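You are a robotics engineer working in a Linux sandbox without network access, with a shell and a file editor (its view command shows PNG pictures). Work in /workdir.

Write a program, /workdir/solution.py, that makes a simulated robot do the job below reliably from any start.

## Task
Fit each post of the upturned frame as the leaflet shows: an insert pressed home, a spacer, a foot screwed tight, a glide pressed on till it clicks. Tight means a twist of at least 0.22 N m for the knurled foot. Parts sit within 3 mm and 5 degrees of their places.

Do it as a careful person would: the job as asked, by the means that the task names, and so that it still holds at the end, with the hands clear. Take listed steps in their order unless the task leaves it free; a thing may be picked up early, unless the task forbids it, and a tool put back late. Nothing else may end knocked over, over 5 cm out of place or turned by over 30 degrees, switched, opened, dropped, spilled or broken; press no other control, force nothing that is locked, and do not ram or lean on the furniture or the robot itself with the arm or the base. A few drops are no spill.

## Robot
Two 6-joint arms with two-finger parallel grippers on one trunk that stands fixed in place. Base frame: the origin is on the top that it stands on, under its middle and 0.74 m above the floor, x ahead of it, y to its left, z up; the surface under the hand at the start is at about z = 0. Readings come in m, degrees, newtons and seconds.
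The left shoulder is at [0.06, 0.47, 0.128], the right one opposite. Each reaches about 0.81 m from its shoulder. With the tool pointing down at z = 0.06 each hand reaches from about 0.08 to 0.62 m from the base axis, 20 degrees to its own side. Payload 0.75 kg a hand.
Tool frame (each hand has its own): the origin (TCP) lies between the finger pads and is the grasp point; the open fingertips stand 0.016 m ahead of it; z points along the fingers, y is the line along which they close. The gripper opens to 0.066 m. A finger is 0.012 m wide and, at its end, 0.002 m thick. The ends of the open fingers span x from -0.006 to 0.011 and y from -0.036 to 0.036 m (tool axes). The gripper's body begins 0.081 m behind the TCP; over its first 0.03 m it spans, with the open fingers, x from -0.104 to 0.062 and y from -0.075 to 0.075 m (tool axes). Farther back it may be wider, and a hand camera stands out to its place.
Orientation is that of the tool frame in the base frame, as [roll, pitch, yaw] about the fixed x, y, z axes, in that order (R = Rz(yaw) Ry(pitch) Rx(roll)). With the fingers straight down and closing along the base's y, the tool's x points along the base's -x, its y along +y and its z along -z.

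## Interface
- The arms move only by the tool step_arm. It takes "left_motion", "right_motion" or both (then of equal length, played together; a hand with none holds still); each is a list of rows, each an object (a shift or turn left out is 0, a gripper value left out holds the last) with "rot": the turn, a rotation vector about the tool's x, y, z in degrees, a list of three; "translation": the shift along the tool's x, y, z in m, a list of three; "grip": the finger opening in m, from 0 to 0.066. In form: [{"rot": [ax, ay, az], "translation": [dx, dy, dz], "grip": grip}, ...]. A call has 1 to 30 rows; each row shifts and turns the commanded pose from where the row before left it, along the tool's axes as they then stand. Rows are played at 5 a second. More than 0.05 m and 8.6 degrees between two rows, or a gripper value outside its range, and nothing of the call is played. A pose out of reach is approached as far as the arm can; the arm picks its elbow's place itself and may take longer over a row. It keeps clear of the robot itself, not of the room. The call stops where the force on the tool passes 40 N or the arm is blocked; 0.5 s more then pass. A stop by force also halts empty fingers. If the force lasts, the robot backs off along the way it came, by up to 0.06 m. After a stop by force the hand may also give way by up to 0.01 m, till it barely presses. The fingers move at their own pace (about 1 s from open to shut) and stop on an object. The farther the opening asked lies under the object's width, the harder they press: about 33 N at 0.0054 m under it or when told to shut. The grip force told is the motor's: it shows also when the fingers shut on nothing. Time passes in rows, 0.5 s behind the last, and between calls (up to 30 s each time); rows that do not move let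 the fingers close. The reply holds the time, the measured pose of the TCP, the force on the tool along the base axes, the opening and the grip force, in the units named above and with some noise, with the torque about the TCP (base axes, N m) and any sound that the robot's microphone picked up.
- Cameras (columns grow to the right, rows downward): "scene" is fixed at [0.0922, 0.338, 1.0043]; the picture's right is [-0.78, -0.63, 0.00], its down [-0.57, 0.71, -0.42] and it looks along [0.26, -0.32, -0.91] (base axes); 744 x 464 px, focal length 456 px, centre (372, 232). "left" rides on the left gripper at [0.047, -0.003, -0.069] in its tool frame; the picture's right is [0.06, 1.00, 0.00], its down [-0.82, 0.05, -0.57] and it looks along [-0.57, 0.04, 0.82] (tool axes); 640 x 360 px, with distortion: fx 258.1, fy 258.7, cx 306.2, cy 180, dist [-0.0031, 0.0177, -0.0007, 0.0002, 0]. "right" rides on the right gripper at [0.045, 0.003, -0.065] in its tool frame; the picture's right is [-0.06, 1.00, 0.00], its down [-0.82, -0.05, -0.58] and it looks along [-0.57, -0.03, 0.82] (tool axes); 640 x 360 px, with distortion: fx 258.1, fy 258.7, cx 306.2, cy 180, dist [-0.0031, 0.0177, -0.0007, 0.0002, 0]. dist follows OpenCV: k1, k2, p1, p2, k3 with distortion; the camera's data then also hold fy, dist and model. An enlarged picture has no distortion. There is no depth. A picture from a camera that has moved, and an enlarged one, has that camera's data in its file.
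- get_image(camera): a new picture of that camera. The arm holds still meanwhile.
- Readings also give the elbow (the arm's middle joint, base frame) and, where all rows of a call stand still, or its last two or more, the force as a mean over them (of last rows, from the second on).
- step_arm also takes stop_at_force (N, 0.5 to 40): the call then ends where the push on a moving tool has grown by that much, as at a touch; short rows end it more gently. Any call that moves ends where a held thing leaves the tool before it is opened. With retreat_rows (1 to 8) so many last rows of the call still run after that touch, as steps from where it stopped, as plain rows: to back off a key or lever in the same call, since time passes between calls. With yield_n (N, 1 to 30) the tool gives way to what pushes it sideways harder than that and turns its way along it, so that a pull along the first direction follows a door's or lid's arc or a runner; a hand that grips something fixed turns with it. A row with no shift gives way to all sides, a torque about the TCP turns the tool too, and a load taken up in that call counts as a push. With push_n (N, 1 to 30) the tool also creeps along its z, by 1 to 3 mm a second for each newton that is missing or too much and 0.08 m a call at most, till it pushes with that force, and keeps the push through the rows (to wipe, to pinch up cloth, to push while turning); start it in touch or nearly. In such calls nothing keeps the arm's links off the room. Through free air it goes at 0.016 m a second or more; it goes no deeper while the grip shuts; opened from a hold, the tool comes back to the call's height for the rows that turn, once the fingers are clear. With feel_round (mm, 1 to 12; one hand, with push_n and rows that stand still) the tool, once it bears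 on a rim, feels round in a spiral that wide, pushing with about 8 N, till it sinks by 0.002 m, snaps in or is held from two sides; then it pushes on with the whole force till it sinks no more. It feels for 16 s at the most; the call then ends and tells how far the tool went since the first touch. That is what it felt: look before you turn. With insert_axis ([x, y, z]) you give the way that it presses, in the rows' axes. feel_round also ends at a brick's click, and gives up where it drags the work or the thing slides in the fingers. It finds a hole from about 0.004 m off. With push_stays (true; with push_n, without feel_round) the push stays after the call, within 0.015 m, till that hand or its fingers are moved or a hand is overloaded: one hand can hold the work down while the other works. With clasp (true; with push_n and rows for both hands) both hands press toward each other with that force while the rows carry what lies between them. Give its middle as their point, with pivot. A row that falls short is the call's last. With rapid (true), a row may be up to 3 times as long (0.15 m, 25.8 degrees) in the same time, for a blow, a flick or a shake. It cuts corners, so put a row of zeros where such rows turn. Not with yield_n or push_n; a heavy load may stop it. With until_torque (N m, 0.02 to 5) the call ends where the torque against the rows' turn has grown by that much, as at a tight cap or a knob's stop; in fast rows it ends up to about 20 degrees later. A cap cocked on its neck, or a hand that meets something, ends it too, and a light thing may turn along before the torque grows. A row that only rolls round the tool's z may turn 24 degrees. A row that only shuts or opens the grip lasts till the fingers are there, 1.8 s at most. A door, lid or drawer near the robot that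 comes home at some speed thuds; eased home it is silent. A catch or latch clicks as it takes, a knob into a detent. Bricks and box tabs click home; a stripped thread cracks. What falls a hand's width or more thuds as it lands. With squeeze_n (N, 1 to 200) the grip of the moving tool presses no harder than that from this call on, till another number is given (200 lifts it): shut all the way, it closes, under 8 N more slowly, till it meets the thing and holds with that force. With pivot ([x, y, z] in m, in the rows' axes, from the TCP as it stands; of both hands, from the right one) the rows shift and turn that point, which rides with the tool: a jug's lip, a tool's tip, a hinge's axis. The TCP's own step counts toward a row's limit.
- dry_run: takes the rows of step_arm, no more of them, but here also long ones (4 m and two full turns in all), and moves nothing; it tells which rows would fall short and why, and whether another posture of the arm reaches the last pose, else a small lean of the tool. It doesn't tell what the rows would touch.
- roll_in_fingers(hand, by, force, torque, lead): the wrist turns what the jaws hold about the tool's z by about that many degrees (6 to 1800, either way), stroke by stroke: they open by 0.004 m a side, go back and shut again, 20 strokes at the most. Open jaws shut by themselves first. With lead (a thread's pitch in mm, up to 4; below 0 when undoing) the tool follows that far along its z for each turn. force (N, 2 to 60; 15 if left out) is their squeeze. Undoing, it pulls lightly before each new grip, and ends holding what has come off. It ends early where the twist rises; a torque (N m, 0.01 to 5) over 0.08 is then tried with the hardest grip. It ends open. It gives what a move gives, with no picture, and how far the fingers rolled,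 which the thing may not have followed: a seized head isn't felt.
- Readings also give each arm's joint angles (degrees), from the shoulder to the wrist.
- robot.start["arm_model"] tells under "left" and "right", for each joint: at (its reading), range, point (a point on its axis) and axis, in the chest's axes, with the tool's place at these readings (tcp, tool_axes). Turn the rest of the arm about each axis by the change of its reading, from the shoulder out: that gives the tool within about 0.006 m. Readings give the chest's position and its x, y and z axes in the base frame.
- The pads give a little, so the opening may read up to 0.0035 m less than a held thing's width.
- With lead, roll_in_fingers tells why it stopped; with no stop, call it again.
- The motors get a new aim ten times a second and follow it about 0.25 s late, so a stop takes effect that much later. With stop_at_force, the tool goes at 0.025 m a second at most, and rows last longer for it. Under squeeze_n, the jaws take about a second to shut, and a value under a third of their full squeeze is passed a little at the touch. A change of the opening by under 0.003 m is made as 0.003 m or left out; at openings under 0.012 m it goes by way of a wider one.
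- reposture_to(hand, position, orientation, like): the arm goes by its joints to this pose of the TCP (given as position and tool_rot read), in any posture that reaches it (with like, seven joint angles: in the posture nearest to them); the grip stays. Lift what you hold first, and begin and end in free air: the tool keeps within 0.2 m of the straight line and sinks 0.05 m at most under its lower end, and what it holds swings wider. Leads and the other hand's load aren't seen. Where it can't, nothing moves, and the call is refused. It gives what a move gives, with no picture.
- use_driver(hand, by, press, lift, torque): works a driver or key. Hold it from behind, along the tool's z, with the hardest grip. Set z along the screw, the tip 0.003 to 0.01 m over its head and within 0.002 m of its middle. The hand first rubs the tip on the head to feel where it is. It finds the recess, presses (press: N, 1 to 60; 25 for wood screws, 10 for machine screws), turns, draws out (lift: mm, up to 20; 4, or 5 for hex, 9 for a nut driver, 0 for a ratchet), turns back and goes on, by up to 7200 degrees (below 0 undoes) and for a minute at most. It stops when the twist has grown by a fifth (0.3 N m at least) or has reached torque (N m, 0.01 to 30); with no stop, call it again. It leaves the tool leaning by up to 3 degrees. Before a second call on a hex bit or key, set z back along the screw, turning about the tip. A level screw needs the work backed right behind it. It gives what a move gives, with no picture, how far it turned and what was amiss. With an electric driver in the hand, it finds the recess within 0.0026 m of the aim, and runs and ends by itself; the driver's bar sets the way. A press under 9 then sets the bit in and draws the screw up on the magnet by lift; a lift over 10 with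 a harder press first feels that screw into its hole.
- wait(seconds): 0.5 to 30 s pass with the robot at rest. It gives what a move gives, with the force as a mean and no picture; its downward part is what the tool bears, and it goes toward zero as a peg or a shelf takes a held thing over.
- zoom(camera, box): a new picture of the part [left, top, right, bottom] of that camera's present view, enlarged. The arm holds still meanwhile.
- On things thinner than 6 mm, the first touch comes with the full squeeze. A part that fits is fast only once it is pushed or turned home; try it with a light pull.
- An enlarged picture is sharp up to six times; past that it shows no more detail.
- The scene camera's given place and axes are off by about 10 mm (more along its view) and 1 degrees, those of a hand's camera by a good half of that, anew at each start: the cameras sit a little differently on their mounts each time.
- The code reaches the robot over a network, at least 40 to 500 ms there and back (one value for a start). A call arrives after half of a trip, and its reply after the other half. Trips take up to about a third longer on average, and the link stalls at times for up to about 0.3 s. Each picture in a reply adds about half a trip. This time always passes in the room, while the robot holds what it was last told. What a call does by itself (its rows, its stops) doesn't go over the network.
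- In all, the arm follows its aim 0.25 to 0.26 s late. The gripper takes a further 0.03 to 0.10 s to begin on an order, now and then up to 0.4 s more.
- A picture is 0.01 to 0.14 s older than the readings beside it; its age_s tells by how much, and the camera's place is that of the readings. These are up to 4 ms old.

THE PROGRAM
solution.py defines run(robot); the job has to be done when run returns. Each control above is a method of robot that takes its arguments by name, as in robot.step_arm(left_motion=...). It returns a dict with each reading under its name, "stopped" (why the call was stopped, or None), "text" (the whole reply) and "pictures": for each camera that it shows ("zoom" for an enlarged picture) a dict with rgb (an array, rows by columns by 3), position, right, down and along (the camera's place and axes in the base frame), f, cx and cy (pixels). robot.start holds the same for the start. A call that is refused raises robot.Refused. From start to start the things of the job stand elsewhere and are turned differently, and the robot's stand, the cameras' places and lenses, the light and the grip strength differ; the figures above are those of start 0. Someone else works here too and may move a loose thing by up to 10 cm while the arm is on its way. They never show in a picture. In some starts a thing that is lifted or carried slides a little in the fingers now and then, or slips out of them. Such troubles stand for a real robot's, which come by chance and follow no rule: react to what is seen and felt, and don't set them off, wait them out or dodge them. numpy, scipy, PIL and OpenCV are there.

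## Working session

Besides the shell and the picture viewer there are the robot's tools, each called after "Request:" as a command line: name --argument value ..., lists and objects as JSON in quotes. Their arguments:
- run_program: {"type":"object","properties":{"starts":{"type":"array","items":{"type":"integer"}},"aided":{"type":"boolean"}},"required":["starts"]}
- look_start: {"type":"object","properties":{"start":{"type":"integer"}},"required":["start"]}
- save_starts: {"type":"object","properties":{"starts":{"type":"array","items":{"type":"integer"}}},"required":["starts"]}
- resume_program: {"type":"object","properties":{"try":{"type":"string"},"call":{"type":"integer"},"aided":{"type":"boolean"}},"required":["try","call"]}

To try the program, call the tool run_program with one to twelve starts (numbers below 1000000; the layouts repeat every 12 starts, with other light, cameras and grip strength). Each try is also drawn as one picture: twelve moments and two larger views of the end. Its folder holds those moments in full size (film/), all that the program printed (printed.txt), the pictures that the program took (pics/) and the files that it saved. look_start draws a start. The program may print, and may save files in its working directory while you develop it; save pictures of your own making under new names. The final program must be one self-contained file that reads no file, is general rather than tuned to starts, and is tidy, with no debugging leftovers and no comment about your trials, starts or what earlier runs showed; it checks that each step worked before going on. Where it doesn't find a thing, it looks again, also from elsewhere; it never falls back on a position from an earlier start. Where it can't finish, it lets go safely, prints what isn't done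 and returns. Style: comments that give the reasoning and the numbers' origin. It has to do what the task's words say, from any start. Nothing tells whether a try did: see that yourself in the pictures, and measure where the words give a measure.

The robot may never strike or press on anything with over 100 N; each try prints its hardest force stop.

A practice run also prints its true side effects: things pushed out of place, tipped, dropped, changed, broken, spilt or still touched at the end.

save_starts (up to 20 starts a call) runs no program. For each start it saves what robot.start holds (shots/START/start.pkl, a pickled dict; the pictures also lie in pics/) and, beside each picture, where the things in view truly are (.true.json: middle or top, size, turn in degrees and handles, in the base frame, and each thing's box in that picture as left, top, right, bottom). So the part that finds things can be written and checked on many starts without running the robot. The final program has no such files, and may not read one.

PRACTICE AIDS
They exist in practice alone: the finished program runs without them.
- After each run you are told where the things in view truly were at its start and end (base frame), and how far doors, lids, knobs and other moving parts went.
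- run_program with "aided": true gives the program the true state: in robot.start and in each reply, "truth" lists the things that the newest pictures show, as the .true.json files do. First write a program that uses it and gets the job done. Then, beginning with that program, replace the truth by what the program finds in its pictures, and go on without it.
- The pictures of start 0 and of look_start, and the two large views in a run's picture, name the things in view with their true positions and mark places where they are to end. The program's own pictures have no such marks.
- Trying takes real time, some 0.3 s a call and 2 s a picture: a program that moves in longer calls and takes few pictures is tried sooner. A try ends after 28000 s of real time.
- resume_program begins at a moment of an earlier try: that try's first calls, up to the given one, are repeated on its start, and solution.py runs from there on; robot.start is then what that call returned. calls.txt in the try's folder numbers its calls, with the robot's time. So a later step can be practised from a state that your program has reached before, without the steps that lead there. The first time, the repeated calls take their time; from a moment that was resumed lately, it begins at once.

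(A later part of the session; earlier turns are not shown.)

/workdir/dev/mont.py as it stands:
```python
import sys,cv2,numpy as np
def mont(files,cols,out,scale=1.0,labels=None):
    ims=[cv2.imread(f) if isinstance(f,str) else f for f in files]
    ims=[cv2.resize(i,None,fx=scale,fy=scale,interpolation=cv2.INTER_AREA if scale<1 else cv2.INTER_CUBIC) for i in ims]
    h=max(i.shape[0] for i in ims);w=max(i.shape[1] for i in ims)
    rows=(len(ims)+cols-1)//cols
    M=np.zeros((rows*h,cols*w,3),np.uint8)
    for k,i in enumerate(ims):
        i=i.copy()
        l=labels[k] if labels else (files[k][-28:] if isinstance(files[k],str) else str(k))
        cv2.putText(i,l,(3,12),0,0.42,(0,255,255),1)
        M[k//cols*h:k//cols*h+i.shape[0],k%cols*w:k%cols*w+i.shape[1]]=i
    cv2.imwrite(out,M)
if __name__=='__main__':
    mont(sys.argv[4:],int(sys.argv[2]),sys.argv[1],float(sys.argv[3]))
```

```bash
cd /workdir; ls runs; cat runs/004*/printed.txt; tail -qn1 runs/00[456]*/printed.txt; python3 dev/mont.py dev/a.png 3 0.8 $(ls runs/004*/pics/*left.png | sed -n 2,13p)
```

```text
002_start4
003_start4
004_start16
004_start4
004_start6
1 -38 -25 [ 0.5  1.2 -0.9] [ 0.8  -0.49  0.34] [42.9, 19.1, 0.0, 74.7, -4.9, 111.8, 3.4] None
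2 19 20 [ 1.5 -0.1 -7.2] [ 1.57 -0.63  0.09] [85.1, -5.9, 0.0, 95.4, -20.6, 95.1, 102.5] None
3 -57 0 [-1.4  0.3 -1.9] [ 0.95 -0.37  0.14] [46.2, -12.0, 0.0, 106.3, -2.1, 85.9, -10.9] None
4 -43 0 [ 0.9  0.3 -5.2] [ 1.45 -0.11 -0.04] [65.0, -15.5, 0.0, 94.6, -9.1, 105.3, 20.1] None
5 -101 20 [-0.8  0.5  0.1] [ 0.29 -0.09  0.2 ] [-4.5, 5.5, 0.0, 68.0, 20.3, 110.1, -98.9] None
6 10 0 [ 0.4  1.5 -3.9] [ 0.78 -0.78 -0.1 ] [68.0, -2.4, 0.0, 81.4, -0.3, 98.5, 77.6] None
7 -119 -25 [ 1.2 -1.8 -3.2] [ 1.06 -0.56  0.19] [64.4, -4.7, 0.0, 96.3, -24.8, 98.8, -57.1] None
8 21 -15 [ 1.7 -1.5 -3.7] [ 0.99 -0.26 -0.8 ] [40.5, -3.4, 0.0, 94.2, 12.4, 96.8, 61.6] None
9 -7 -15 [ 2.   1.2 -2.1] [ 0.88 -0.41  0.36] [45.4, 13.0, 0.0, 67.1, 6.0, 114.3, 40.1] None
10 -115 0 [ 1.7 -2.4 -0.9] [ 0.71 -0.13 -0.18] [35.2, -13.2, 0.0, 93.4, -0.7, 100.0, -80.5] None
11 -129 20 [ 0.1 -1.1 -0.2] [0.41 0.03 0.12] [-2.4, -2.7, 0.0, 85.2, 18.3, 106.6, -126.4] None
12 -91 -25 [ 0.7  2.1 -1.6] [ 0.59 -0.5  -0.17] [53.8, -4.0, 0.0, 91.8, -22.9, 106.9, -43.2] None
13 31 -25 [ 2.4 -1.3 -3.3] [ 0.79  0.   -0.96] [25.0, 1.9, 0.0, 92.6, 21.9, 97.2, 56.5] None
14 35 20 [-0.3 -0.1 -4.4] [ 1.21 -0.49 -0.37] [83.5, 21.4, 0.0, 48.2, -20.1, 121.7, 109.8] None
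15 -92 20 [-0.2 -1.6 -0.1] [ 0.11  0.23 -0.09] [-5.7, -8.4, 0.0, 87.6, 19.9, 107.1, -93.6] None
16 -62 -25 [ 0.8  0.3 -1.9] [ 0.53 -0.15 -0.5 ] [45.0, 17.5, 0.0, 65.6, -4.7, 122.1, -18.6] None
17 -83 0 [ 2.3 -0.8 -1.7] [ 0.74 -0.29  0.25] [47.4, -22.2, 0.0, 111.3, -9.2, 85.4, -34.9] None
18 1 -15 [-0.7  0.1 -1.9] [ 0.63 -0.2  -0.82] [36.6, -3.7, 0.0, 95.9, 11.6, 97.7, 37.4] None
19 -68 -25 [ 3.1 -1.7 -2.7] [ 0.76 -0.56  0.6 ] [54.1, -5.6, 0.0, 99.0, -11.2, 110.1, -16.3] None
20 -84 0 [ 0.9 -0.8  0.8] [ 0.35 -0.49 -0.04] [34.4, -7.5, 0.0, 100.0, -1.2, 86.6, -49.4] None
21 -62 0 [ 3.3  1.  -1.3] [ 0.57 -0.44 -0.32] [39.6, -23.4, 0.0, 111.7, 1.2, 92.5, -23.0] None
22 21 -25 [ 0.1 -1.3 -2.1] [ 0.81 -0.01 -0.69] [29.8, 29.9, 0.0, 52.8, 21.7, 110.7, 56.3] None
23 -93 -25 [ 2.6 -1.2 -5.1] [ 1.08 -0.37  0.37] [60.0, 7.8, 0.0, 88.8, -17.9, 103.0, -35.0] None
24 -6 -25 [ 2.4 -2.9 -4.3] [ 0.93 -0.2  -0.78] [39.3, 3.2, 0.0, 89.8, 8.6, 111.3, 33.1] None
25 -106 20 [-1.1 -0.7 -1.8] [0.03 0.12 0.17] [-13.0, -10.3, 0.0, 90.8, 19.2, 106.9, -114.2] None
26 -103 -15 [-0.7  1.2 -1.2] [ 0.65 -0.27 -0.36] [51.8, 5.7, 0.0, 73.2, -10.8, 113.5, -54.5] None
real 97.69113302230835
1 -38 -25 [0.3 1.  1.9] [ 0.73 -0.43  0.38] [43.0, 19.0, 0.0, 74.3, -4.8, 112.3, 3.4] None
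2 19 20 [ 1.8  0.6 -6.4] [ 1.16 -0.87 -0.08] [85.1, -6.4, 0.0, 95.8, -20.8, 94.7, 102.5] None
3 -57 0 [-1.2  0.9 -0.5] [ 0.64 -0.45  0.14] [46.0, -12.3, 0.0, 106.4, -1.9, 85.9, -11.1] None
4 -43 0 [-0.5  0.5 -6.1] [ 1.31 -0.26 -0.14] [65.3, -15.7, 0.0, 95.1, -9.1, 104.9, 20.3] None
5 -101 20 [-2.7  0.2  1. ] [ 0.01  0.06 -0.14] [-4.6, 5.4, 0.0, 68.1, 20.7, 110.4, -99.2] None
6 10 0 [-0.7  0.  -3.7] [ 0.78 -0.78  0.1 ] [68.2, -2.2, 0.0, 81.1, -0.4, 98.6, 78.0] None
7 -119 -25 [ 1.5 -1.6 -2. ] [ 0.93 -0.59  0.15] [64.3, -4.8, 0.0, 96.2, -24.8, 98.9, -57.3] None
8 21 -15 [ 1.7 -1.5 -1.9] [ 0.74 -0.14 -0.65] [40.3, -3.5, 0.0, 94.0, 12.6, 97.0, 61.7] None
9 -7 -15 [ 1.   1.6 -1.3] [ 0.8  -0.19  0.59] [45.3, 12.8, 0.0, 67.2, 6.3, 114.3, 40.4] None
10 -115 0 [ 2.7 -1.1 -1.6] [ 0.58 -0.17 -0.28] [34.8, -13.2, 0.0, 93.6, -0.7, 99.8, -81.0] None
11 -129 20 [-1.   1.  -0.9] [0.27 0.02 0.15] [-2.9, -2.9, 0.0, 85.5, 18.4, 106.7, -126.8] None
12 -91 -25 [-0.1  0.6 -2.3] [ 0.49 -0.23 -0.24] [53.9, -3.8, 0.0, 91.6, -22.6, 107.0, -43.1] None
13 31 -25 [ 2.5 -1.5 -2.3] [ 0.71  0.31 -0.81] [25.0, 2.0, 0.0, 92.3, 22.1, 97.5, 56.7] None
14 35 20 [-1.2 -0.7 -3.8] [ 0.87 -0.49 -0.48] [83.7, 21.2, 0.0, 48.3, -20.1, 121.4, 110.0] None
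15 -92 20 [-1.2 -0.3 -0.1] [-0.2   0.15 -0.05] [-6.1, -8.7, 0.0, 87.9, 20.2, 107.1, -93.9] None
16 -62 -25 [-0.2 -1.7 -1.8] [ 0.53  0.06 -0.42] [45.2, 17.8, 0.0, 65.2, -4.5, 122.4, -18.3] None
17 -83 0 [ 1.2 -2.3 -2.4] [ 0.73 -0.19  0.15] [47.7, -22.1, 0.0, 111.4, -9.2, 85.3, -34.7] None
18 1 -15 [-1.1  0.9 -2.1] [ 0.63  0.   -1.02] [36.5, -3.7, 0.0, 96.0, 11.6, 97.8, 37.1] None
19 -68 -25 [ 2.4 -1.2 -3.5] [ 0.6  -0.43  0.38] [54.0, -5.8, 0.0, 99.4, -11.2, 109.9, -16.5] None
20 -84 0 [-0.4 -1.   0.8] [ 0.64 -0.36 -0.14] [34.5, -7.4, 0.0, 100.0, -1.3, 86.9, -49.3] None
21 -62 0 [ 2.8  0.8 -1.2] [ 0.34 -0.22 -0.12] [39.4, -23.4, 0.0, 111.7, 1.5, 92.6, -23.0] None
22 21 -25 [-0.1 -0.3 -2.8] [ 0.48  0.08 -0.87] [29.6, 29.7, 0.0, 53.3, 21.9, 110.4, 55.8] None
23 -93 -25 [ 2.4 -1.2 -5.5] [ 1.2  -0.11  0.6 ] [59.9, 8.0, 0.0, 88.6, -17.8, 103.2, -34.9] None
24 -6 -25 [ 1.1 -2.5 -3.5] [ 0.58 -0.06 -0.91] [39.3, 2.8, 0.0, 90.0, 8.8, 111.3, 32.9] None
25 -106 20 [-0.8 -1.1 -0.1] [-0.26 -0.19  0.11] [-13.1, -10.4, 0.0, 90.6, 19.5, 107.0, -114.3] None
26 -103 -15 [-0.3 -0.1 -3.3] [ 0.32 -0.39 -0.41] [51.8, 5.6, 0.0, 73.7, -10.7, 112.8, -54.4] None
real 103.67424035072327
1 -38 -25 [-0.3  0.6 -2.1] [ 0.38 -0.29  0.35] [42.5, 21.6, 0.0, 71.1, -4.6, 112.8, 2.9] None
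2 19 20 [ 1.9 -0.7 -4.6] [ 1.37 -0.91 -0.11] [83.4, -4.7, 0.0, 93.5, -20.9, 94.8, 100.6] None
3 -57 0 [-1.8  1.6 -0.6] [ 0.53 -0.64  0.24] [45.3, -10.3, 0.0, 104.4, -2.0, 85.6, -11.8] None
4 -43 0 [ 2.4  2.  -7.6] [ 1.45 -0.25 -0.04] [63.1, -13.8, 0.0, 93.6, -9.2, 104.3, 18.4] None
5 -101 20 [-0.9 -1.4 -0.3] [-0.02 -0.13  0.13] [-3.4, 7.8, 0.0, 65.1, 20.8, 110.3, -97.6] None
6 10 0 [ 1.3  1.9 -4.3] [ 0.76 -0.68 -0.2 ] [66.5, -0.5, 0.0, 79.2, -0.1, 98.8, 76.0] None
7 -119 -25 [-0.4 -3.1 -2.7] [ 0.93 -0.38  0.43] [63.4, -2.8, 0.0, 93.9, -24.8, 98.8, -58.0] None
8 21 -15 [ 1.5 -2.  -3.2] [ 1.01 -0.04 -0.62] [40.0, -1.0, 0.0, 91.3, 12.5, 97.5, 61.5] None
9 -7 -15 [ 2.1  2.3 -1.7] [ 0.88 -0.4   0.56] [44.8, 15.6, 0.0, 63.3, 6.0, 115.5, 39.8] None
10 -115 0 [ 1.4 -3.1 -1.4] [ 0.71 -0.13  0.12] [35.0, -10.8, 0.0, 91.2, -0.7, 99.8, -80.4] None
11 -129 20 [ 0.  -0.9 -0.1] [ 0.24 -0.19  0.22] [-1.5, -0.8, 0.0, 82.9, 18.6, 106.4, -125.3] None
12 -91 -25 [ 0.9  0.5 -1.6] [ 0.49 -0.5   0.03] [53.0, -1.6, 0.0, 89.0, -23.0, 106.9, -43.9] None
13 31 -25 [ 3.2 -1.6 -2.9] [ 0.58  0.35 -0.86] [25.0, 4.6, 0.0, 89.3, 22.3, 98.0, 56.9] None
14 35 20 [ 0.7 -1.8 -2.4] [ 0.73 -0.46 -0.41] [82.1, 23.9, 0.0, 43.6, -20.6, 122.7, 107.7] None
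15 -92 20 [-2.  -0.9 -0.2] [0.01 0.23 0.11] [-4.6, -6.8, 0.0, 85.9, 20.2, 106.7, -92.3] None
16 -62 -25 [ 1.7  0.4 -0.1] [ 0.22 -0.21 -0.16] [44.4, 20.5, 0.0, 60.7, -4.8, 123.8, -19.2] None
17 -83 0 [ 1.1 -1.2 -2.9] [ 0.63 -0.2   0.45] [46.6, -20.1, 0.0, 109.7, -9.0, 84.7, -35.4] None
18 1 -15 [-1.7  0.2 -2.2] [ 0.73 -0.4  -0.75] [36.5, -1.5, 0.0, 93.4, 11.4, 97.9, 37.5] None
19 -68 -25 [ 3.6 -2.2 -2.3] [ 0.6  -0.43  0.48] [53.0, -3.4, 0.0, 96.4, -11.5, 110.2, -17.6] None
20 -84 0 [ 1.1 -1.6 -0.3] [ 0.65 -0.45 -0.04] [34.4, -4.9, 0.0, 97.4, -1.4, 86.8, -49.4] None
21 -62 0 [ 5.3 -0.1 -3.8] [ 0.52 -0.35  0.08] [38.8, -20.6, 0.0, 109.9, 1.4, 91.6, -23.4] None
22 21 -25 [-0.4 -2.4 -1.2] [ 0.51 -0.23 -0.52] [29.8, 33.3, 0.0, 46.7, 22.2, 112.7, 57.4] None
23 -93 -25 [ 3.3 -0.3 -4.6] [ 0.88 -0.45  0.62] [58.9, 9.7, 0.0, 86.1, -18.3, 103.3, -36.0] None
24 -6 -25 [ 2.3 -3.1 -3.8] [ 0.66 -0.17 -0.55] [38.9, 5.4, 0.0, 86.8, 8.7, 111.9, 33.0] None
25 -106 20 [ 0.2  0.7 -0.3] [-0.36 -0.16 -0.09] [-11.9, -8.3, 0.0, 88.5, 19.7, 106.7, -113.3] None
26 -103 -15 [ 1.   1.8 -2.1] [ 0.32 -0.39  0.09] [50.7, 8.1, 0.0, 70.2, -10.9, 113.7, -55.2] None
real 105.39006328582764
real 97.69113302230835
real 103.67424035072327
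real 105.39006328582764
```

View /workdir/dev/a.png

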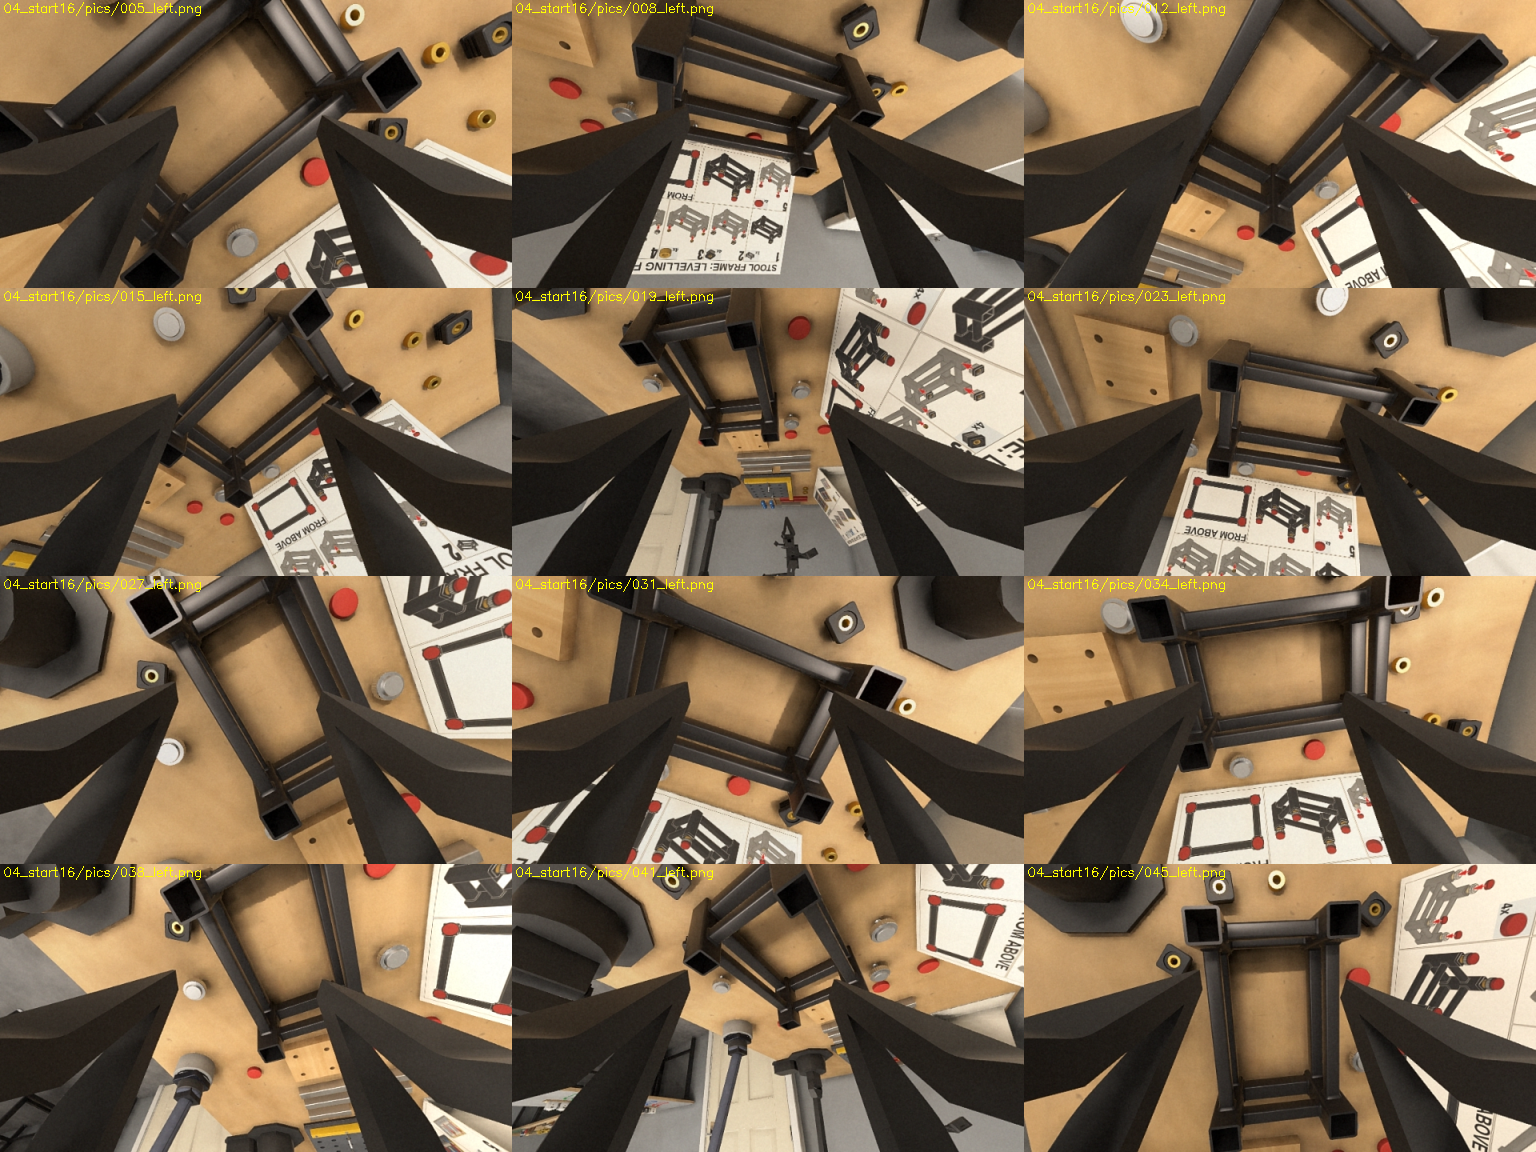

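```bash
cd /workdir
python3 - <<'E'
import pickle,glob
L=pickle.load(open('runs/004_start4/log.pkl','rb'))
for n,kw,r in L:
    if n=='get_image':
        print(r['truth'][:3]); print(r['pictures']); break
print(sorted(glob.glob('runs/004_start4/pics/*'))[:12])
E
```

```text
[{'name': 'upturned stool frame', 'centre': [0.312, 0.229, 0.06], 'size': [0.288, 0.188, 0.12], 'yaw': -89.0, 'tilt': 0, 'foot_top_z': [0.0, 0.12]}, {'name': 'brass spacer', 'centre': [0.554, 0.518, 0.006], 'size': [0.026, 0.026, 0.012], 'yaw': -83.0, 'tilt': 0, 'foot_top_z': [0.0, 0.012]}, {'name': 'brass spacer', 'centre': [0.435, 0.508, 0.006], 'size': [0.026, 0.026, 0.012], 'yaw': 111.0, 'tilt': 0, 'foot_top_z': [0.0, 0.012]}]
{'left': {'position': array([0.3212, 0.2315, 0.2778]), 'right': array([0.595 , 0.7925, 0.1337]), 'down': array([ 0.7726, -0.6099,  0.1767]), 'along': array([ 0.2217, -0.0019, -0.9751]), 'f': 258.1, 'cx': 306.2, 'cy': 180.0, 'fy': 258.7, 'dist': array([-0.0031,  0.0177, -0.0007,  0.0002,  0.    ]), 'model': 'radial', 'age_s': 0.02}}
['runs/004_start4/pics/000_left.json', 'runs/004_start4/pics/000_left.png', 'runs/004_start4/pics/000_right.json', 'runs/004_start4/pics/000_right.png', 'runs/004_start4/pics/000_scene.json', 'runs/004_start4/pics/000_scene.png', 'runs/004_start4/pics/004_left.json', 'runs/004_start4/pics/004_left.png', 'runs/004_start4/pics/008_left.json', 'runs/004_start4/pics/008_left.png', 'runs/004_start4/pics/012_left.json', 'runs/004_start4/pics/012_left.png']
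```

```bash
cd /workdir; cat > dev/v0.py <<'E'
import numpy as np, cv2, json, glob, pickle
from scipy.spatial.transform import Rotation as Rot
np.set_printoptions(precision=4,suppress=True,linewidth=160)
def rv(v): return Rot.from_rotvec(v).as_matrix()
def logr(R): return Rot.from_matrix(R).as_rotvec()
def rpy(a): return Rot.from_euler('xyz',a,degrees=True).as_matrix()
def ortho(M):
    u,_,v=np.linalg.svd(M); return u@v
class Cam:
    def __init__(s,f):
        d=json.load(open(f[:-4]+'.json')); s.img=cv2.imread(f)
        s.C=np.array(d['position']); s.R=ortho(np.array([d['right'],d['down'],d['along']]).T)
        s.f=np.array([d['f'],d.get('fy',d['f'])]); s.c=np.array([d['cx'],d['cy']]); s.dist=np.array(d.get('dist',[0]*5),float)
    def proj(s,P,C=None,R=None):
        q=(np.asarray(P)-(s.C if C is None else C))@(s.R if R is None else R)
        x=q[...,0]/q[...,2]; y=q[...,1]/q[...,2]; r2=x*x+y*y; k1,k2,p1,p2,k3=s.dist
        g=1+k1*r2+k2*r2**2+k3*r2**3
        return np.stack([x*g+2*p1*x*y+p2*(r2+2*x*x),y*g+p1*(r2+2*y*y)+2*p2*x*y],-1)*s.f+s.c
    def ray(s,uv):
        q=np.append((np.array(uv)-s.c)/s.f,1); d=s.R@q; return d/np.linalg.norm(d)
def boxedges(lo,hi):
    E=[]
    for a in range(3):
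        b,c=(a+1)%3,(a+2)%3
        for u in (lo[b],hi[b]):
            for v in (lo[c],hi[c]):
                p=np.zeros(3);q=np.zeros(3);p[a]=lo[a];q[a]=hi[a];p[b]=q[b]=u;p[c]=q[c]=v;E.append((p,q))
    return E
E
cat > dev/t1.py <<'E'
from v0 import *
from scipy.optimize import least_squares
c=Cam('/workdir/runs/002_start4/pics/007_zoom.png')
im=cv2.resize(c.img,None,fx=2,fy=2,interpolation=cv2.INTER_CUBIC); im=(255*(im/255.)**0.55).astype(np.uint8)
cv2.imwrite('/workdir/dev/a.png',im)
E
cd dev; python3 t1.py
```

```text
(no output)
```

View /workdir/dev/a.png

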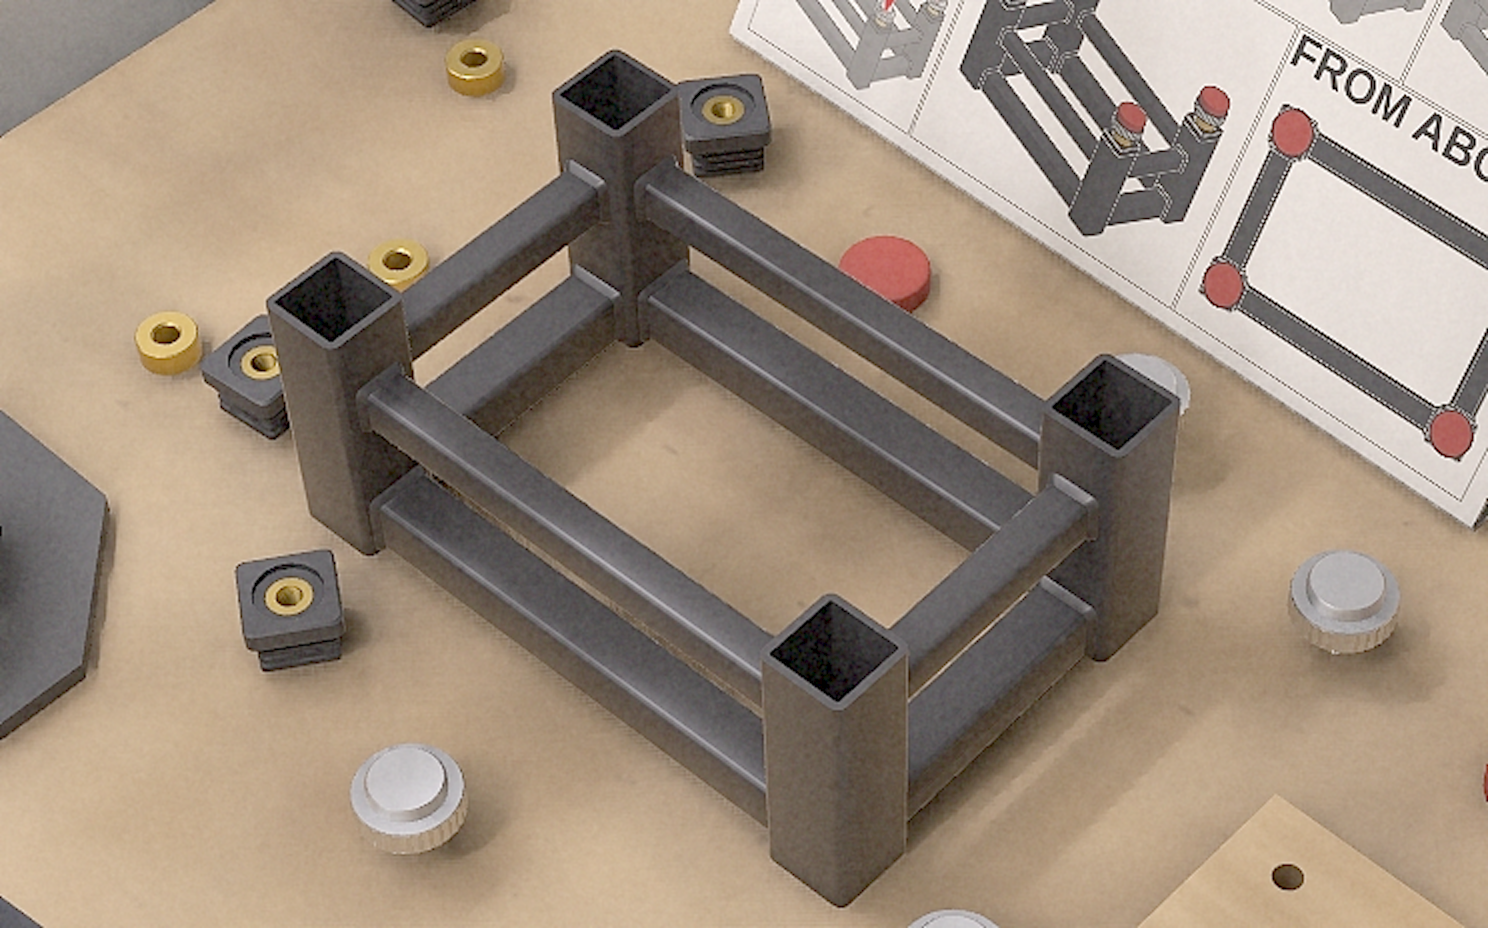

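```bash
cd /workdir/dev; cat > v1.py <<'E'
from v0 import *
from scipy.optimize import least_squares
def contour(hx,hy,r,step):
    """points and outward normals of a rounded rectangle"""
    P=[];N=[]
    na=max(2,int(np.ceil(r*np.pi/2/step)))
    for k,(sx,sy) in enumerate([(1,1),(-1,1),(-1,-1),(1,-1)]):
        a=(k+(np.arange(na)+.5)/na)*np.pi/2; n=np.c_[np.cos(a),np.sin(a)]
        c=np.array([sx*(hx-r),sy*(hy-r)]); P.append(c+r*n); N.append(n)
        a=(k+1)*np.pi/2; n=np.array([np.cos(a),np.sin(a)]).round(); t=np.array([-n[1],n[0]])
        L=2*((hx-r) if k%2==0 else (hy-r)); m=int(round(L/step))
        if m: P.append(c+r*n+np.outer((np.arange(m)+.5)/m*L,t)); N.append(np.tile(n,(m,1)))
    return np.vstack(P),np.vstack(N)
class Prism:
    def __init__(s,hx,hy,r,z0,z1,R=np.eye(3),t=np.zeros(3),rims=(0,1)):
        s.hx,s.hy,s.r,s.z0,s.z1,s.R,s.t,s.rims=hx,hy,r,z0,z1,np.array(R,float),np.array(t,float),rims
        a=np.arange(16)*np.pi/8; n=np.c_[np.cos(a),np.sin(a),0*a]
        d=np.abs(n[:,0])*(hx-r)+np.abs(n[:,1])*(hy-r)+r*0.98
        n=np.vstack([n,[0,0,1],[0,0,-1]]); d=np.r_[d,z1,-z0]
        s.n=n@s.R.T; s.d=d+s.n@s.t
    def hit(s,C,D):
        """entry parameter of rays C+tD (inf when missed)"""
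        den=D@s.n.T; num=s.d-s.n@C
        with np.errstate(divide='ignore',invalid='ignore'): t=num/den
        t0=np.where(den<0,t,-np.inf).max(1); t1=np.where(den>0,t,np.inf).min(1)
        return np.where((t0<t1)&(t1>0),t0,np.inf)
    def edges(s,C,step):
        c=(C-s.t)@s.R; P2,N2=contour(s.hx,s.hy,s.r,step); out=[]
        side=((c[:2]-P2)*N2).sum(1)>0; n=np.c_[N2,0*N2[:,0]]; T=np.c_[-N2[:,1],N2[:,0],0*N2[:,0]]
        for k in s.rims:
            z,sg=((s.z0,-1),(s.z1,1))[k]; cap=(c[2]-z)*sg>0; m=side!=cap
            out.append((np.c_[P2,np.full(len(P2),z)][m],T[m],(n+[0,0,sg])[m]))
        a=np.arange(720)*np.pi/360; N=np.c_[np.cos(a),np.sin(a)]; P=np.sign(N)*[s.hx-s.r,s.hy-s.r]+s.r*N
        f=((c[:2]-P)*N).sum(1)>0
        zs=np.arange(s.z0+step/2,s.z1,step)
        for i in np.nonzero(f!=np.roll(f,-1))[0]:
            j=i if f[i] else (i+1)%720
            out.append((np.c_[np.tile(P[j],(len(zs),1)),zs],np.tile([0,0,1.],(len(zs),1)),np.tile([*N[j],0],(len(zs),1))))
        if not out: return [np.zeros((0,3))]*3
        P,T,O=[np.vstack(x) for x in zip(*out)]
        return P@s.R.T+s.t,T@s.R.T,O@s.R.T
RX=np.array([[0,0,1],[1,0,0],[0,1,0.]]); RY=np.array([[1,0,0],[0,0,1],[0,-1,0.]])
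G0=dict(a=0.125,b=0.075,h=0.019,r=0.003,H=0.12,lw=0.0125,lh=0.0125,lz=0.0165,uw=0.010,uh=0.010,uz=0.075,rr=0.003,wall=0.002)
def frame_model(g):
    S=[Prism(g['h'],g['h'],g['r'],0,g['H'],t=[sx*g['a'],sy*g['b'],0]) for sx in (1,-1) for sy in (1,-1)]
    for w,h,z in ((g['lw'],g['lh'],g['lz']),(g['uw'],g['uh'],g['uz'])):
        for sg in (1,-1):
            S.append(Prism(w,h,g['rr'],-g['a']+g['h']+.002,g['a']-g['h']-.002,RX,[0,sg*g['b'],z],rims=()))
            S.append(Prism(w,h,g['rr'],-g['b']+g['h']+.002,g['b']-g['h']-.002,RY,[sg*g['a'],0,z],rims=()))
    return S
def silhouette(S,C,step,fpx,ids=False):
    E=[s.edges(C,step) for s in S]; I=np.concatenate([np.full(len(e[0]),i) for i,e in enumerate(E)])
    P,T,O=[np.vstack(x) for x in zip(*E)]
    D=P-C; L=np.linalg.norm(D,axis=1,keepdims=True); N=np.cross(D,T); N/=np.linalg.norm(N,axis=1,keepdims=True)
    N*=np.sign((N*O).sum(1))[:,None]
    ok=np.ones(len(P),bool)
    for k in (1.,4.):
        for s in S: ok&=~np.isfinite(s.hit(C,D+N*L/fpx*k))
    return (P[ok],N[ok],I[ok]) if ids else (P[ok],N[ok])
def sample(img,uv): return cv2.remap(img,uv[...,0].astype(np.float32),uv[...,1].astype(np.float32),cv2.INTER_LINEAR,borderMode=cv2.BORDER_REPLICATE)
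def fit_cam(cam,S,C,R,mask=None,sched=(30,10,5,3,2),step=0.003,ret=False):
    """camera pose in the model frame"""
    g=np.log(cv2.GaussianBlur(cam.img.astype(np.float32).mean(2),(0,0),0.7)+25)
    gl=cv2.GaussianBlur(cam.img.astype(np.float32).mean(2),(0,0),0.7)
    h,w=g.shape
    for it,W in enumerate(sched):
        P,N=silhouette(S,C,step,cam.f[0])
        fr=((P-C)@R[:,2])>0.02; P,N=P[fr],N[fr]
        uv=cam.proj(P,C,R); n=cam.proj(P+N*1e-4,C,R)-uv
        T=np.cross(P-C,N); T/=np.linalg.norm(T,axis=1,keepdims=True); t=cam.proj(P+T*1e-4,C,R)-uv; t/=np.linalg.norm(t,axis=1,keepdims=True)
        nn=np.c_[-t[:,1],t[:,0]]; n=nn*np.sign((nn*n).sum(1))[:,None]
        ok=(uv[:,0]>3)&(uv[:,0]<w-4)&(uv[:,1]>3)&(uv[:,1]<h-4)
        if mask is not None: ok&=sample(mask,uv[None])[0]<0.5
        P,uv,n=P[ok],uv[ok],n[ok]
        d=np.arange(-W-1,W+1.01,0.5); pr=sample(g if W>3 else gl/100,uv[:,None]+d[None,:,None]*n[:,None])
        G=(pr[:,4:]-pr[:,:-4]); d=d[2:-2]
        if W>=10:
            Sx=cv2.GaussianBlur(np.clip(G,0,0.5),(0,1),sigmaX=W/6)
            best=(-1,)
            rel=uv-cam.c; tang=np.c_[-rel[:,1],rel[:,0]]
            J=np.stack([((cam.proj(P,C,R@rv(np.eye(3)[k]*1e-4))-uv)*n).sum(1)/1e-4 for k in range(3)],1)
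            gs=np.linspace(-1,1,25)*W/cam.f[0]*0.8
            H=np.array([[a,b,c] for a in gs for b in gs for c in np.radians([-4,-3,-2,-1,0,1,2,3,4])*W/30])
            idx=np.clip(np.round((H@J.T-d[0])*2).astype(int),0,len(d)-1)
            sc=Sx[np.arange(len(P))[None],idx].sum(1); R=R@rv(H[sc.argmax()]); continue
        k=np.clip((G*np.exp(-0.5*(d/W)**2)).argmax(1),1,len(d)-2); i=np.arange(len(P))
        a,b,c=G[i,k-1],G[i,k],G[i,k+1]; off=d[k]+0.5*np.clip(0.5*(a-c)/np.minimum(a-2*b+c,-1e-9),-1,1)
        good=b>0.12; tg=uv+off[:,None]*n
        P_,tg_,n_=P[good],tg[good],n[good]
        f=lambda x:((cam.proj(P_,C+x[:3],R@rv(x[3:]))-tg_)*n_).sum(1)
        r=least_squares(f,np.zeros(6),loss='cauchy',f_scale=W/5,x_scale=0.01); C=C+r.x[:3]; R=R@rv(r.x[3:])
    res=r.fun
    if ret: return C,R,(tg_,n_,res)
    return C,R,(np.abs(res)<0.7).sum()/len(P),np.median(np.abs(res)),len(P)
def draw(cam,S,C,R,sc=2,step=0.002):
    im=cv2.resize(cam.img,None,fx=sc,fy=sc,interpolation=cv2.INTER_CUBIC); im=(255*(im/255.)**0.6).astype(np.uint8)
    P,N=silhouette(S,C,step,cam.f[0]); P=P[((P-C)@R[:,2])>0.02]
    for u in cam.proj(P,C,R):
        if np.abs(u).max()<2000: cv2.circle(im,tuple(np.round((u+.5)*sc-.5).astype(int)),1,(0,255,0),-1)
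    return im
def finger_mask(files):
    m=np.max([cv2.imread(f).mean(2) for f in files],0)
    return cv2.dilate((m<85).astype(np.uint8),np.ones((9,9),np.uint8)).astype(np.float32)
E
cat > t2.py <<'E'
from v1 import *
from mont import mont
Rf=rv([0,0,np.radians(-89)]); tf=np.array([0.312,0.229,0])
S=frame_model(G0)
c=Cam('/workdir/runs/002_start4/pics/007_zoom.png')
C,R,*q=fit_cam(c,S,(c.C-tf)@Rf,Rf.T@c.R,sched=(60,20,10,5,3,2)); print(q)
ims=[draw(c,S,C,R,1,0.004)]
fs=sorted(glob.glob('/workdir/runs/004_start16/pics/*left.png'))[1:]
m=finger_mask(fs)
for f in fs[:5]:
    c=Cam(f); C0,R0=(c.C-tf)@Rf,Rf.T@c.R
    C,R,*q=fit_cam(c,S,C0,R0,m); print(q,(C-C0)@Rf.T*1000,np.degrees(Rf@logr(R@R0.T)))
    ims.append(draw(c,S,C,R,1,0.005))
mont(ims,2,'a.png')
E
time python3 t2.py
```

```text
[np.float64(0.48581997533908755), np.float64(0.3462611550872309), 811]
[np.float64(0.5174825174825175), np.float64(0.2897411552356943), 429] [2.7612 8.157  0.4761] [-1.5048  3.4458 -1.2465]
[np.float64(0.5295815295815296), np.float64(0.4677173649501524), 693] [ -2.7125  -0.9825 -11.554 ] [ 3.0565  0.4049 -0.0198]
[np.float64(0.5703125), np.float64(0.44428568666596513), 640] [-5.2982 11.9312 -5.9775] [-1.6675  1.2694 -1.4509]
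[np.float64(0.5932835820895522), np.float64(0.4315666645268841), 536] [ 2.028  14.5254 -0.5337] [-0.4562  2.9819 -1.8698]
[np.float64(0.5656716417910448), np.float64(0.4237916135107662), 670] [ 3.3063  4.9118 -0.5564] [-2.2552  1.1865 -2.591 ]
real	0m3.859s
user	0m3.461s
sys	0m0.649s
```

View /workdir/dev/a.png

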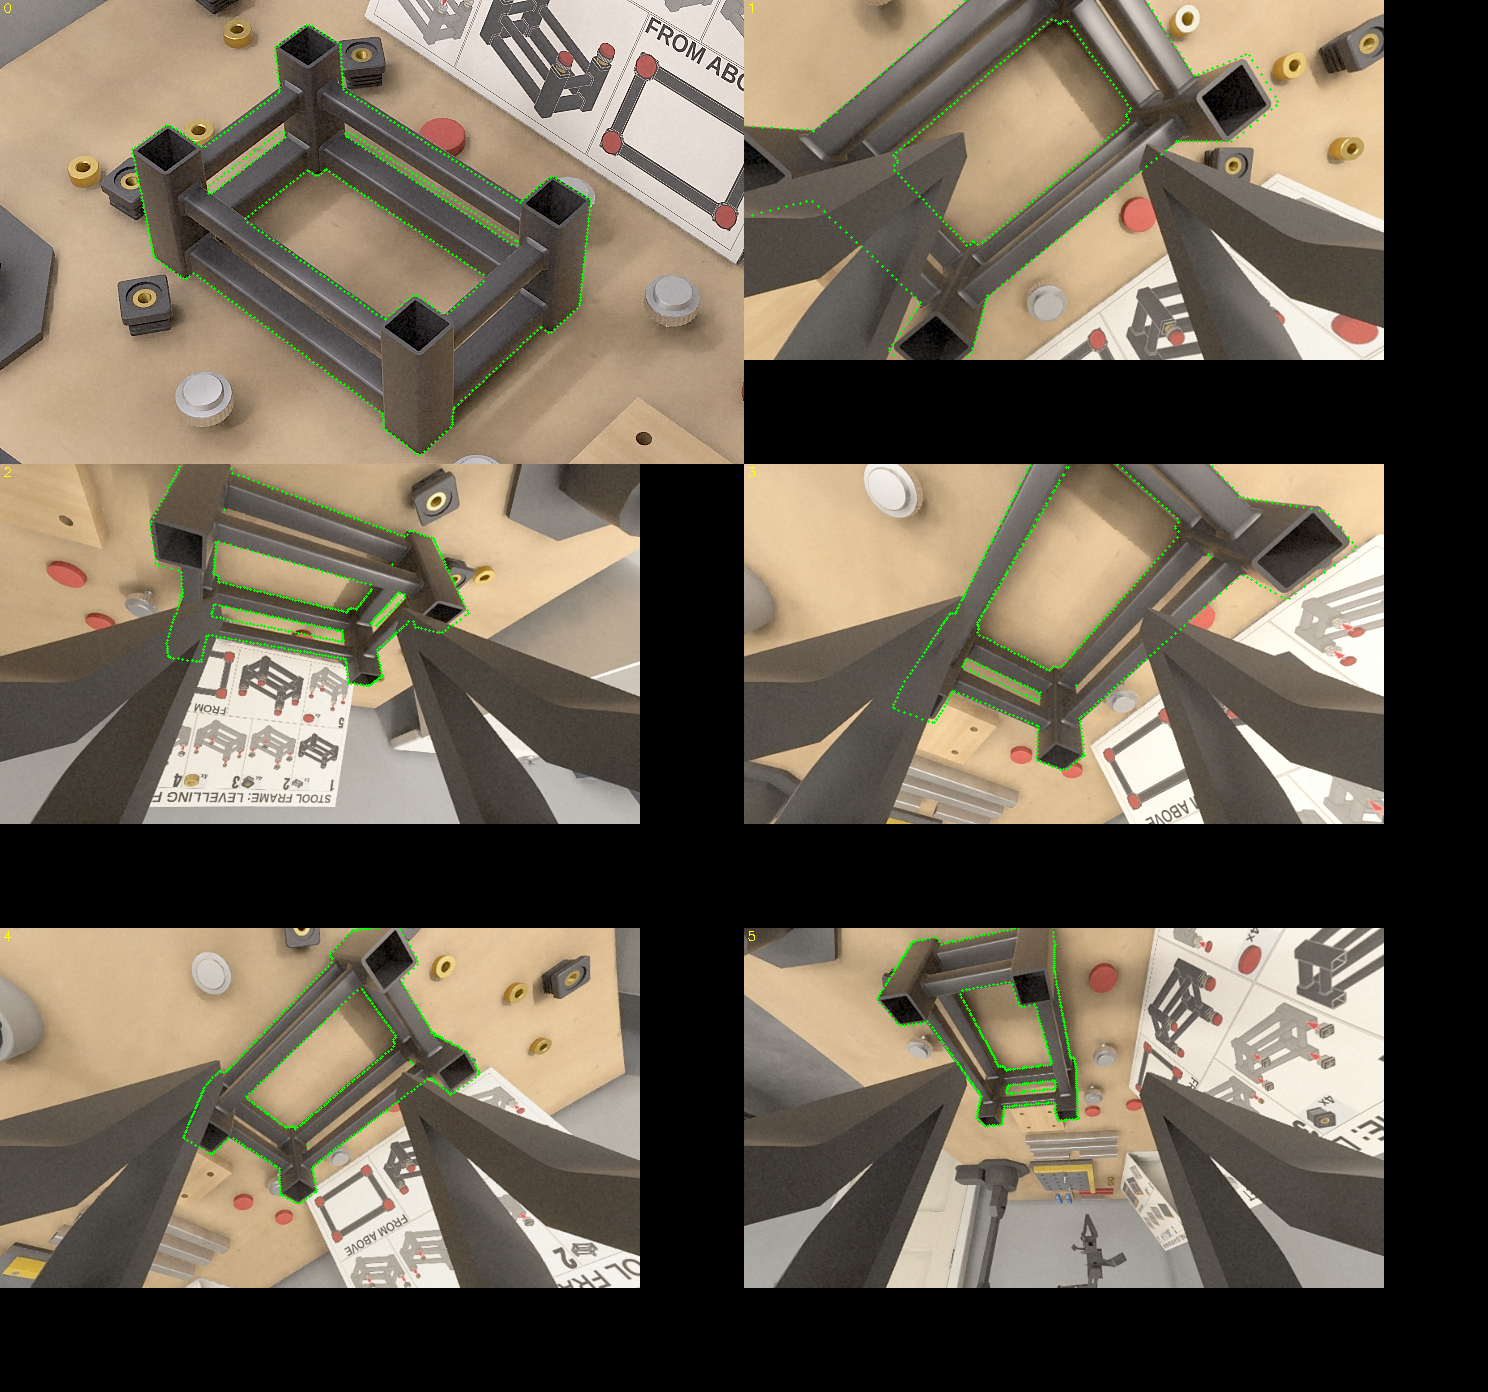

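```bash
cd /workdir/dev; cat > t3.py <<'E'
from v1 import *
import sys
g=dict(G0); g.update(lz=0.0125,uz=0.08,uh=0.009,uw=0.009)
views=[]
for run,yaw,t in (('004_start16',-89,[.312,.229,0]),('004_start6',-90,[.323,.223,0])):
    Rf=rv([0,0,np.radians(yaw)]); tf=np.array(t)
    fs=sorted(glob.glob(f'/workdir/runs/{run}/pics/*left.png'))[1:]; m=finger_mask(fs)
    for f in fs[::2]:
        c=Cam(f); C,R,*q=fit_cam(c,frame_model(g),(c.C-tf)@Rf,Rf.T@c.R,m); views.append([c,m,C,R])
keys=['h','r','lw','lh','lz','uw','uh','uz','rr','bias','cx','cy','f']
for it in range(6):
    S=frame_model(g); A=np.zeros((len(keys),)*2); B=np.zeros(len(keys)); allr=[]
    W=[6,4,3,2,2,2][it]
    for v in views:
        c,m,C,R=v
        C,R,*q=fit_cam(c,S,C,R,m,sched=(W,)); v[2:]=C,R
        P,N,I=silhouette(S,C,0.003,c.f[0],True); fr=((P-C)@R[:,2])>0.02; P,N,I=P[fr],N[fr],I[fr]
        uv=c.proj(P,C,R); n=c.proj(P+N*1e-4,C,R)-uv
        T=np.cross(P-C,N); T/=np.linalg.norm(T,axis=1,keepdims=True); t=c.proj(P+T*1e-4,C,R)-uv; t/=np.linalg.norm(t,axis=1,keepdims=True)
        nn=np.c_[-t[:,1],t[:,0]]; sc=(nn*n).sum(1); n=nn*np.sign(sc)[:,None]; sc=np.abs(sc)/1e-4
        ok=(uv[:,0]>3)&(uv[:,0]<636)&(uv[:,1]>3)&(uv[:,1]<356)&(sample(m,uv[None])[0]<.5)
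        P,N,I,uv,n,sc=[x[ok] for x in (P,N,I,uv,n,sc)]
        gl=cv2.GaussianBlur(c.img.astype(np.float32).mean(2),(0,0),0.7)/100
        d=np.arange(-W-1,W+1.01,0.5); pr=sample(gl,uv[:,None]+d[None,:,None]*n[:,None]); G=pr[:,4:]-pr[:,:-4]; d=d[2:-2]
        k=np.clip(G.argmax(1),1,len(d)-2); i=np.arange(len(P)); a,b,cc=G[i,k-1],G[i,k],G[i,k+1]; off=d[k]+0.5*np.clip(0.5*(a-cc)/np.minimum(a-2*b+cc,-1e-9),-1,1)
        w=(b>0.2)/(1+(off/(W/4))**2); allr+=list(off[b>0.2])
        post=I<4; low=(I>=4)&(I<8); up=I>=8; aw=np.where(I%2==0,abs(N[:,1]),abs(N[:,0])); az=abs(N[:,2]); nh=np.hypot(N[:,0],N[:,1])
        J=np.c_[post*(abs(N[:,0])+abs(N[:,1])),post*(nh-abs(N[:,0])-abs(N[:,1])),low*aw,low*az,low*N[:,2],up*aw,up*az,up*N[:,2],~post*(1-aw-az)]*sc[:,None]*1e-3
        J=np.c_[J,np.ones(len(P)),n,((uv-c.c)*n).sum(1)/258]
        Jc=np.stack([((c.proj(P,C+x[:3],R@rv(x[3:]))-uv)*n).sum(1)/1e-5 for x in np.eye(6)*1e-5],1)
        sw=np.sqrt(w)[:,None]; Q,_=np.linalg.qr(Jc*sw); Jw=J*sw; Jw-=Q@(Q.T@Jw); A+=Jw.T@Jw; B+=Jw.T@(off*sw[:,0])
    x=np.linalg.solve(A+np.eye(len(keys))*1e-1,B)
    for k,dx in zip(keys[:9],x): g[k]+=dx*1e-3
    print(np.median(np.abs(allr)).round(3),{k:round(float(g[k])*1000,2) for k in keys[:9]},x[9:])
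E
time python3 t3.py
```

```text
0.47 {'h': 18.9, 'r': 3.58, 'lw': 12.52, 'lh': 14.19, 'lz': 15.44, 'uw': 9.64, 'uh': 10.41, 'uz': 80.03, 'rr': 4.71} [-0.2431 -0.2404 -0.1459 -0.2161]
0.266 {'h': 19.04, 'r': 4.0, 'lw': 12.69, 'lh': 15.03, 'lz': 15.45, 'uw': 9.95, 'uh': 11.0, 'uz': 80.08, 'rr': 6.06} [-0.3149 -0.2224 -0.1644 -0.01  ]
0.263 {'h': 19.15, 'r': 4.36, 'lw': 12.79, 'lh': 15.71, 'lz': 15.42, 'uw': 10.16, 'uh': 11.5, 'uz': 80.07, 'rr': 7.17} [-0.3471 -0.2721 -0.1015  0.023 ]
0.257 {'h': 19.24, 'r': 4.53, 'lw': 12.92, 'lh': 16.09, 'lz': 15.37, 'uw': 10.32, 'uh': 11.8, 'uz': 80.08, 'rr': 7.9} [-0.3519 -0.2829 -0.2706 -0.0299]
0.267 {'h': 19.29, 'r': 4.62, 'lw': 12.98, 'lh': 16.41, 'lz': 15.34, 'uw': 10.45, 'uh': 12.0, 'uz': 80.09, 'rr': 8.41} [-0.3695 -0.2847 -0.3076 -0.0623]
0.275 {'h': 19.31, 'r': 4.66, 'lw': 13.01, 'lh': 16.58, 'lz': 15.33, 'uw': 10.52, 'uh': 12.1, 'uz': 80.1, 'rr': 8.7} [-0.3725 -0.2827 -0.3225 -0.0637]
real	0m17.497s
user	0m18.315s
sys	0m0.851s
```

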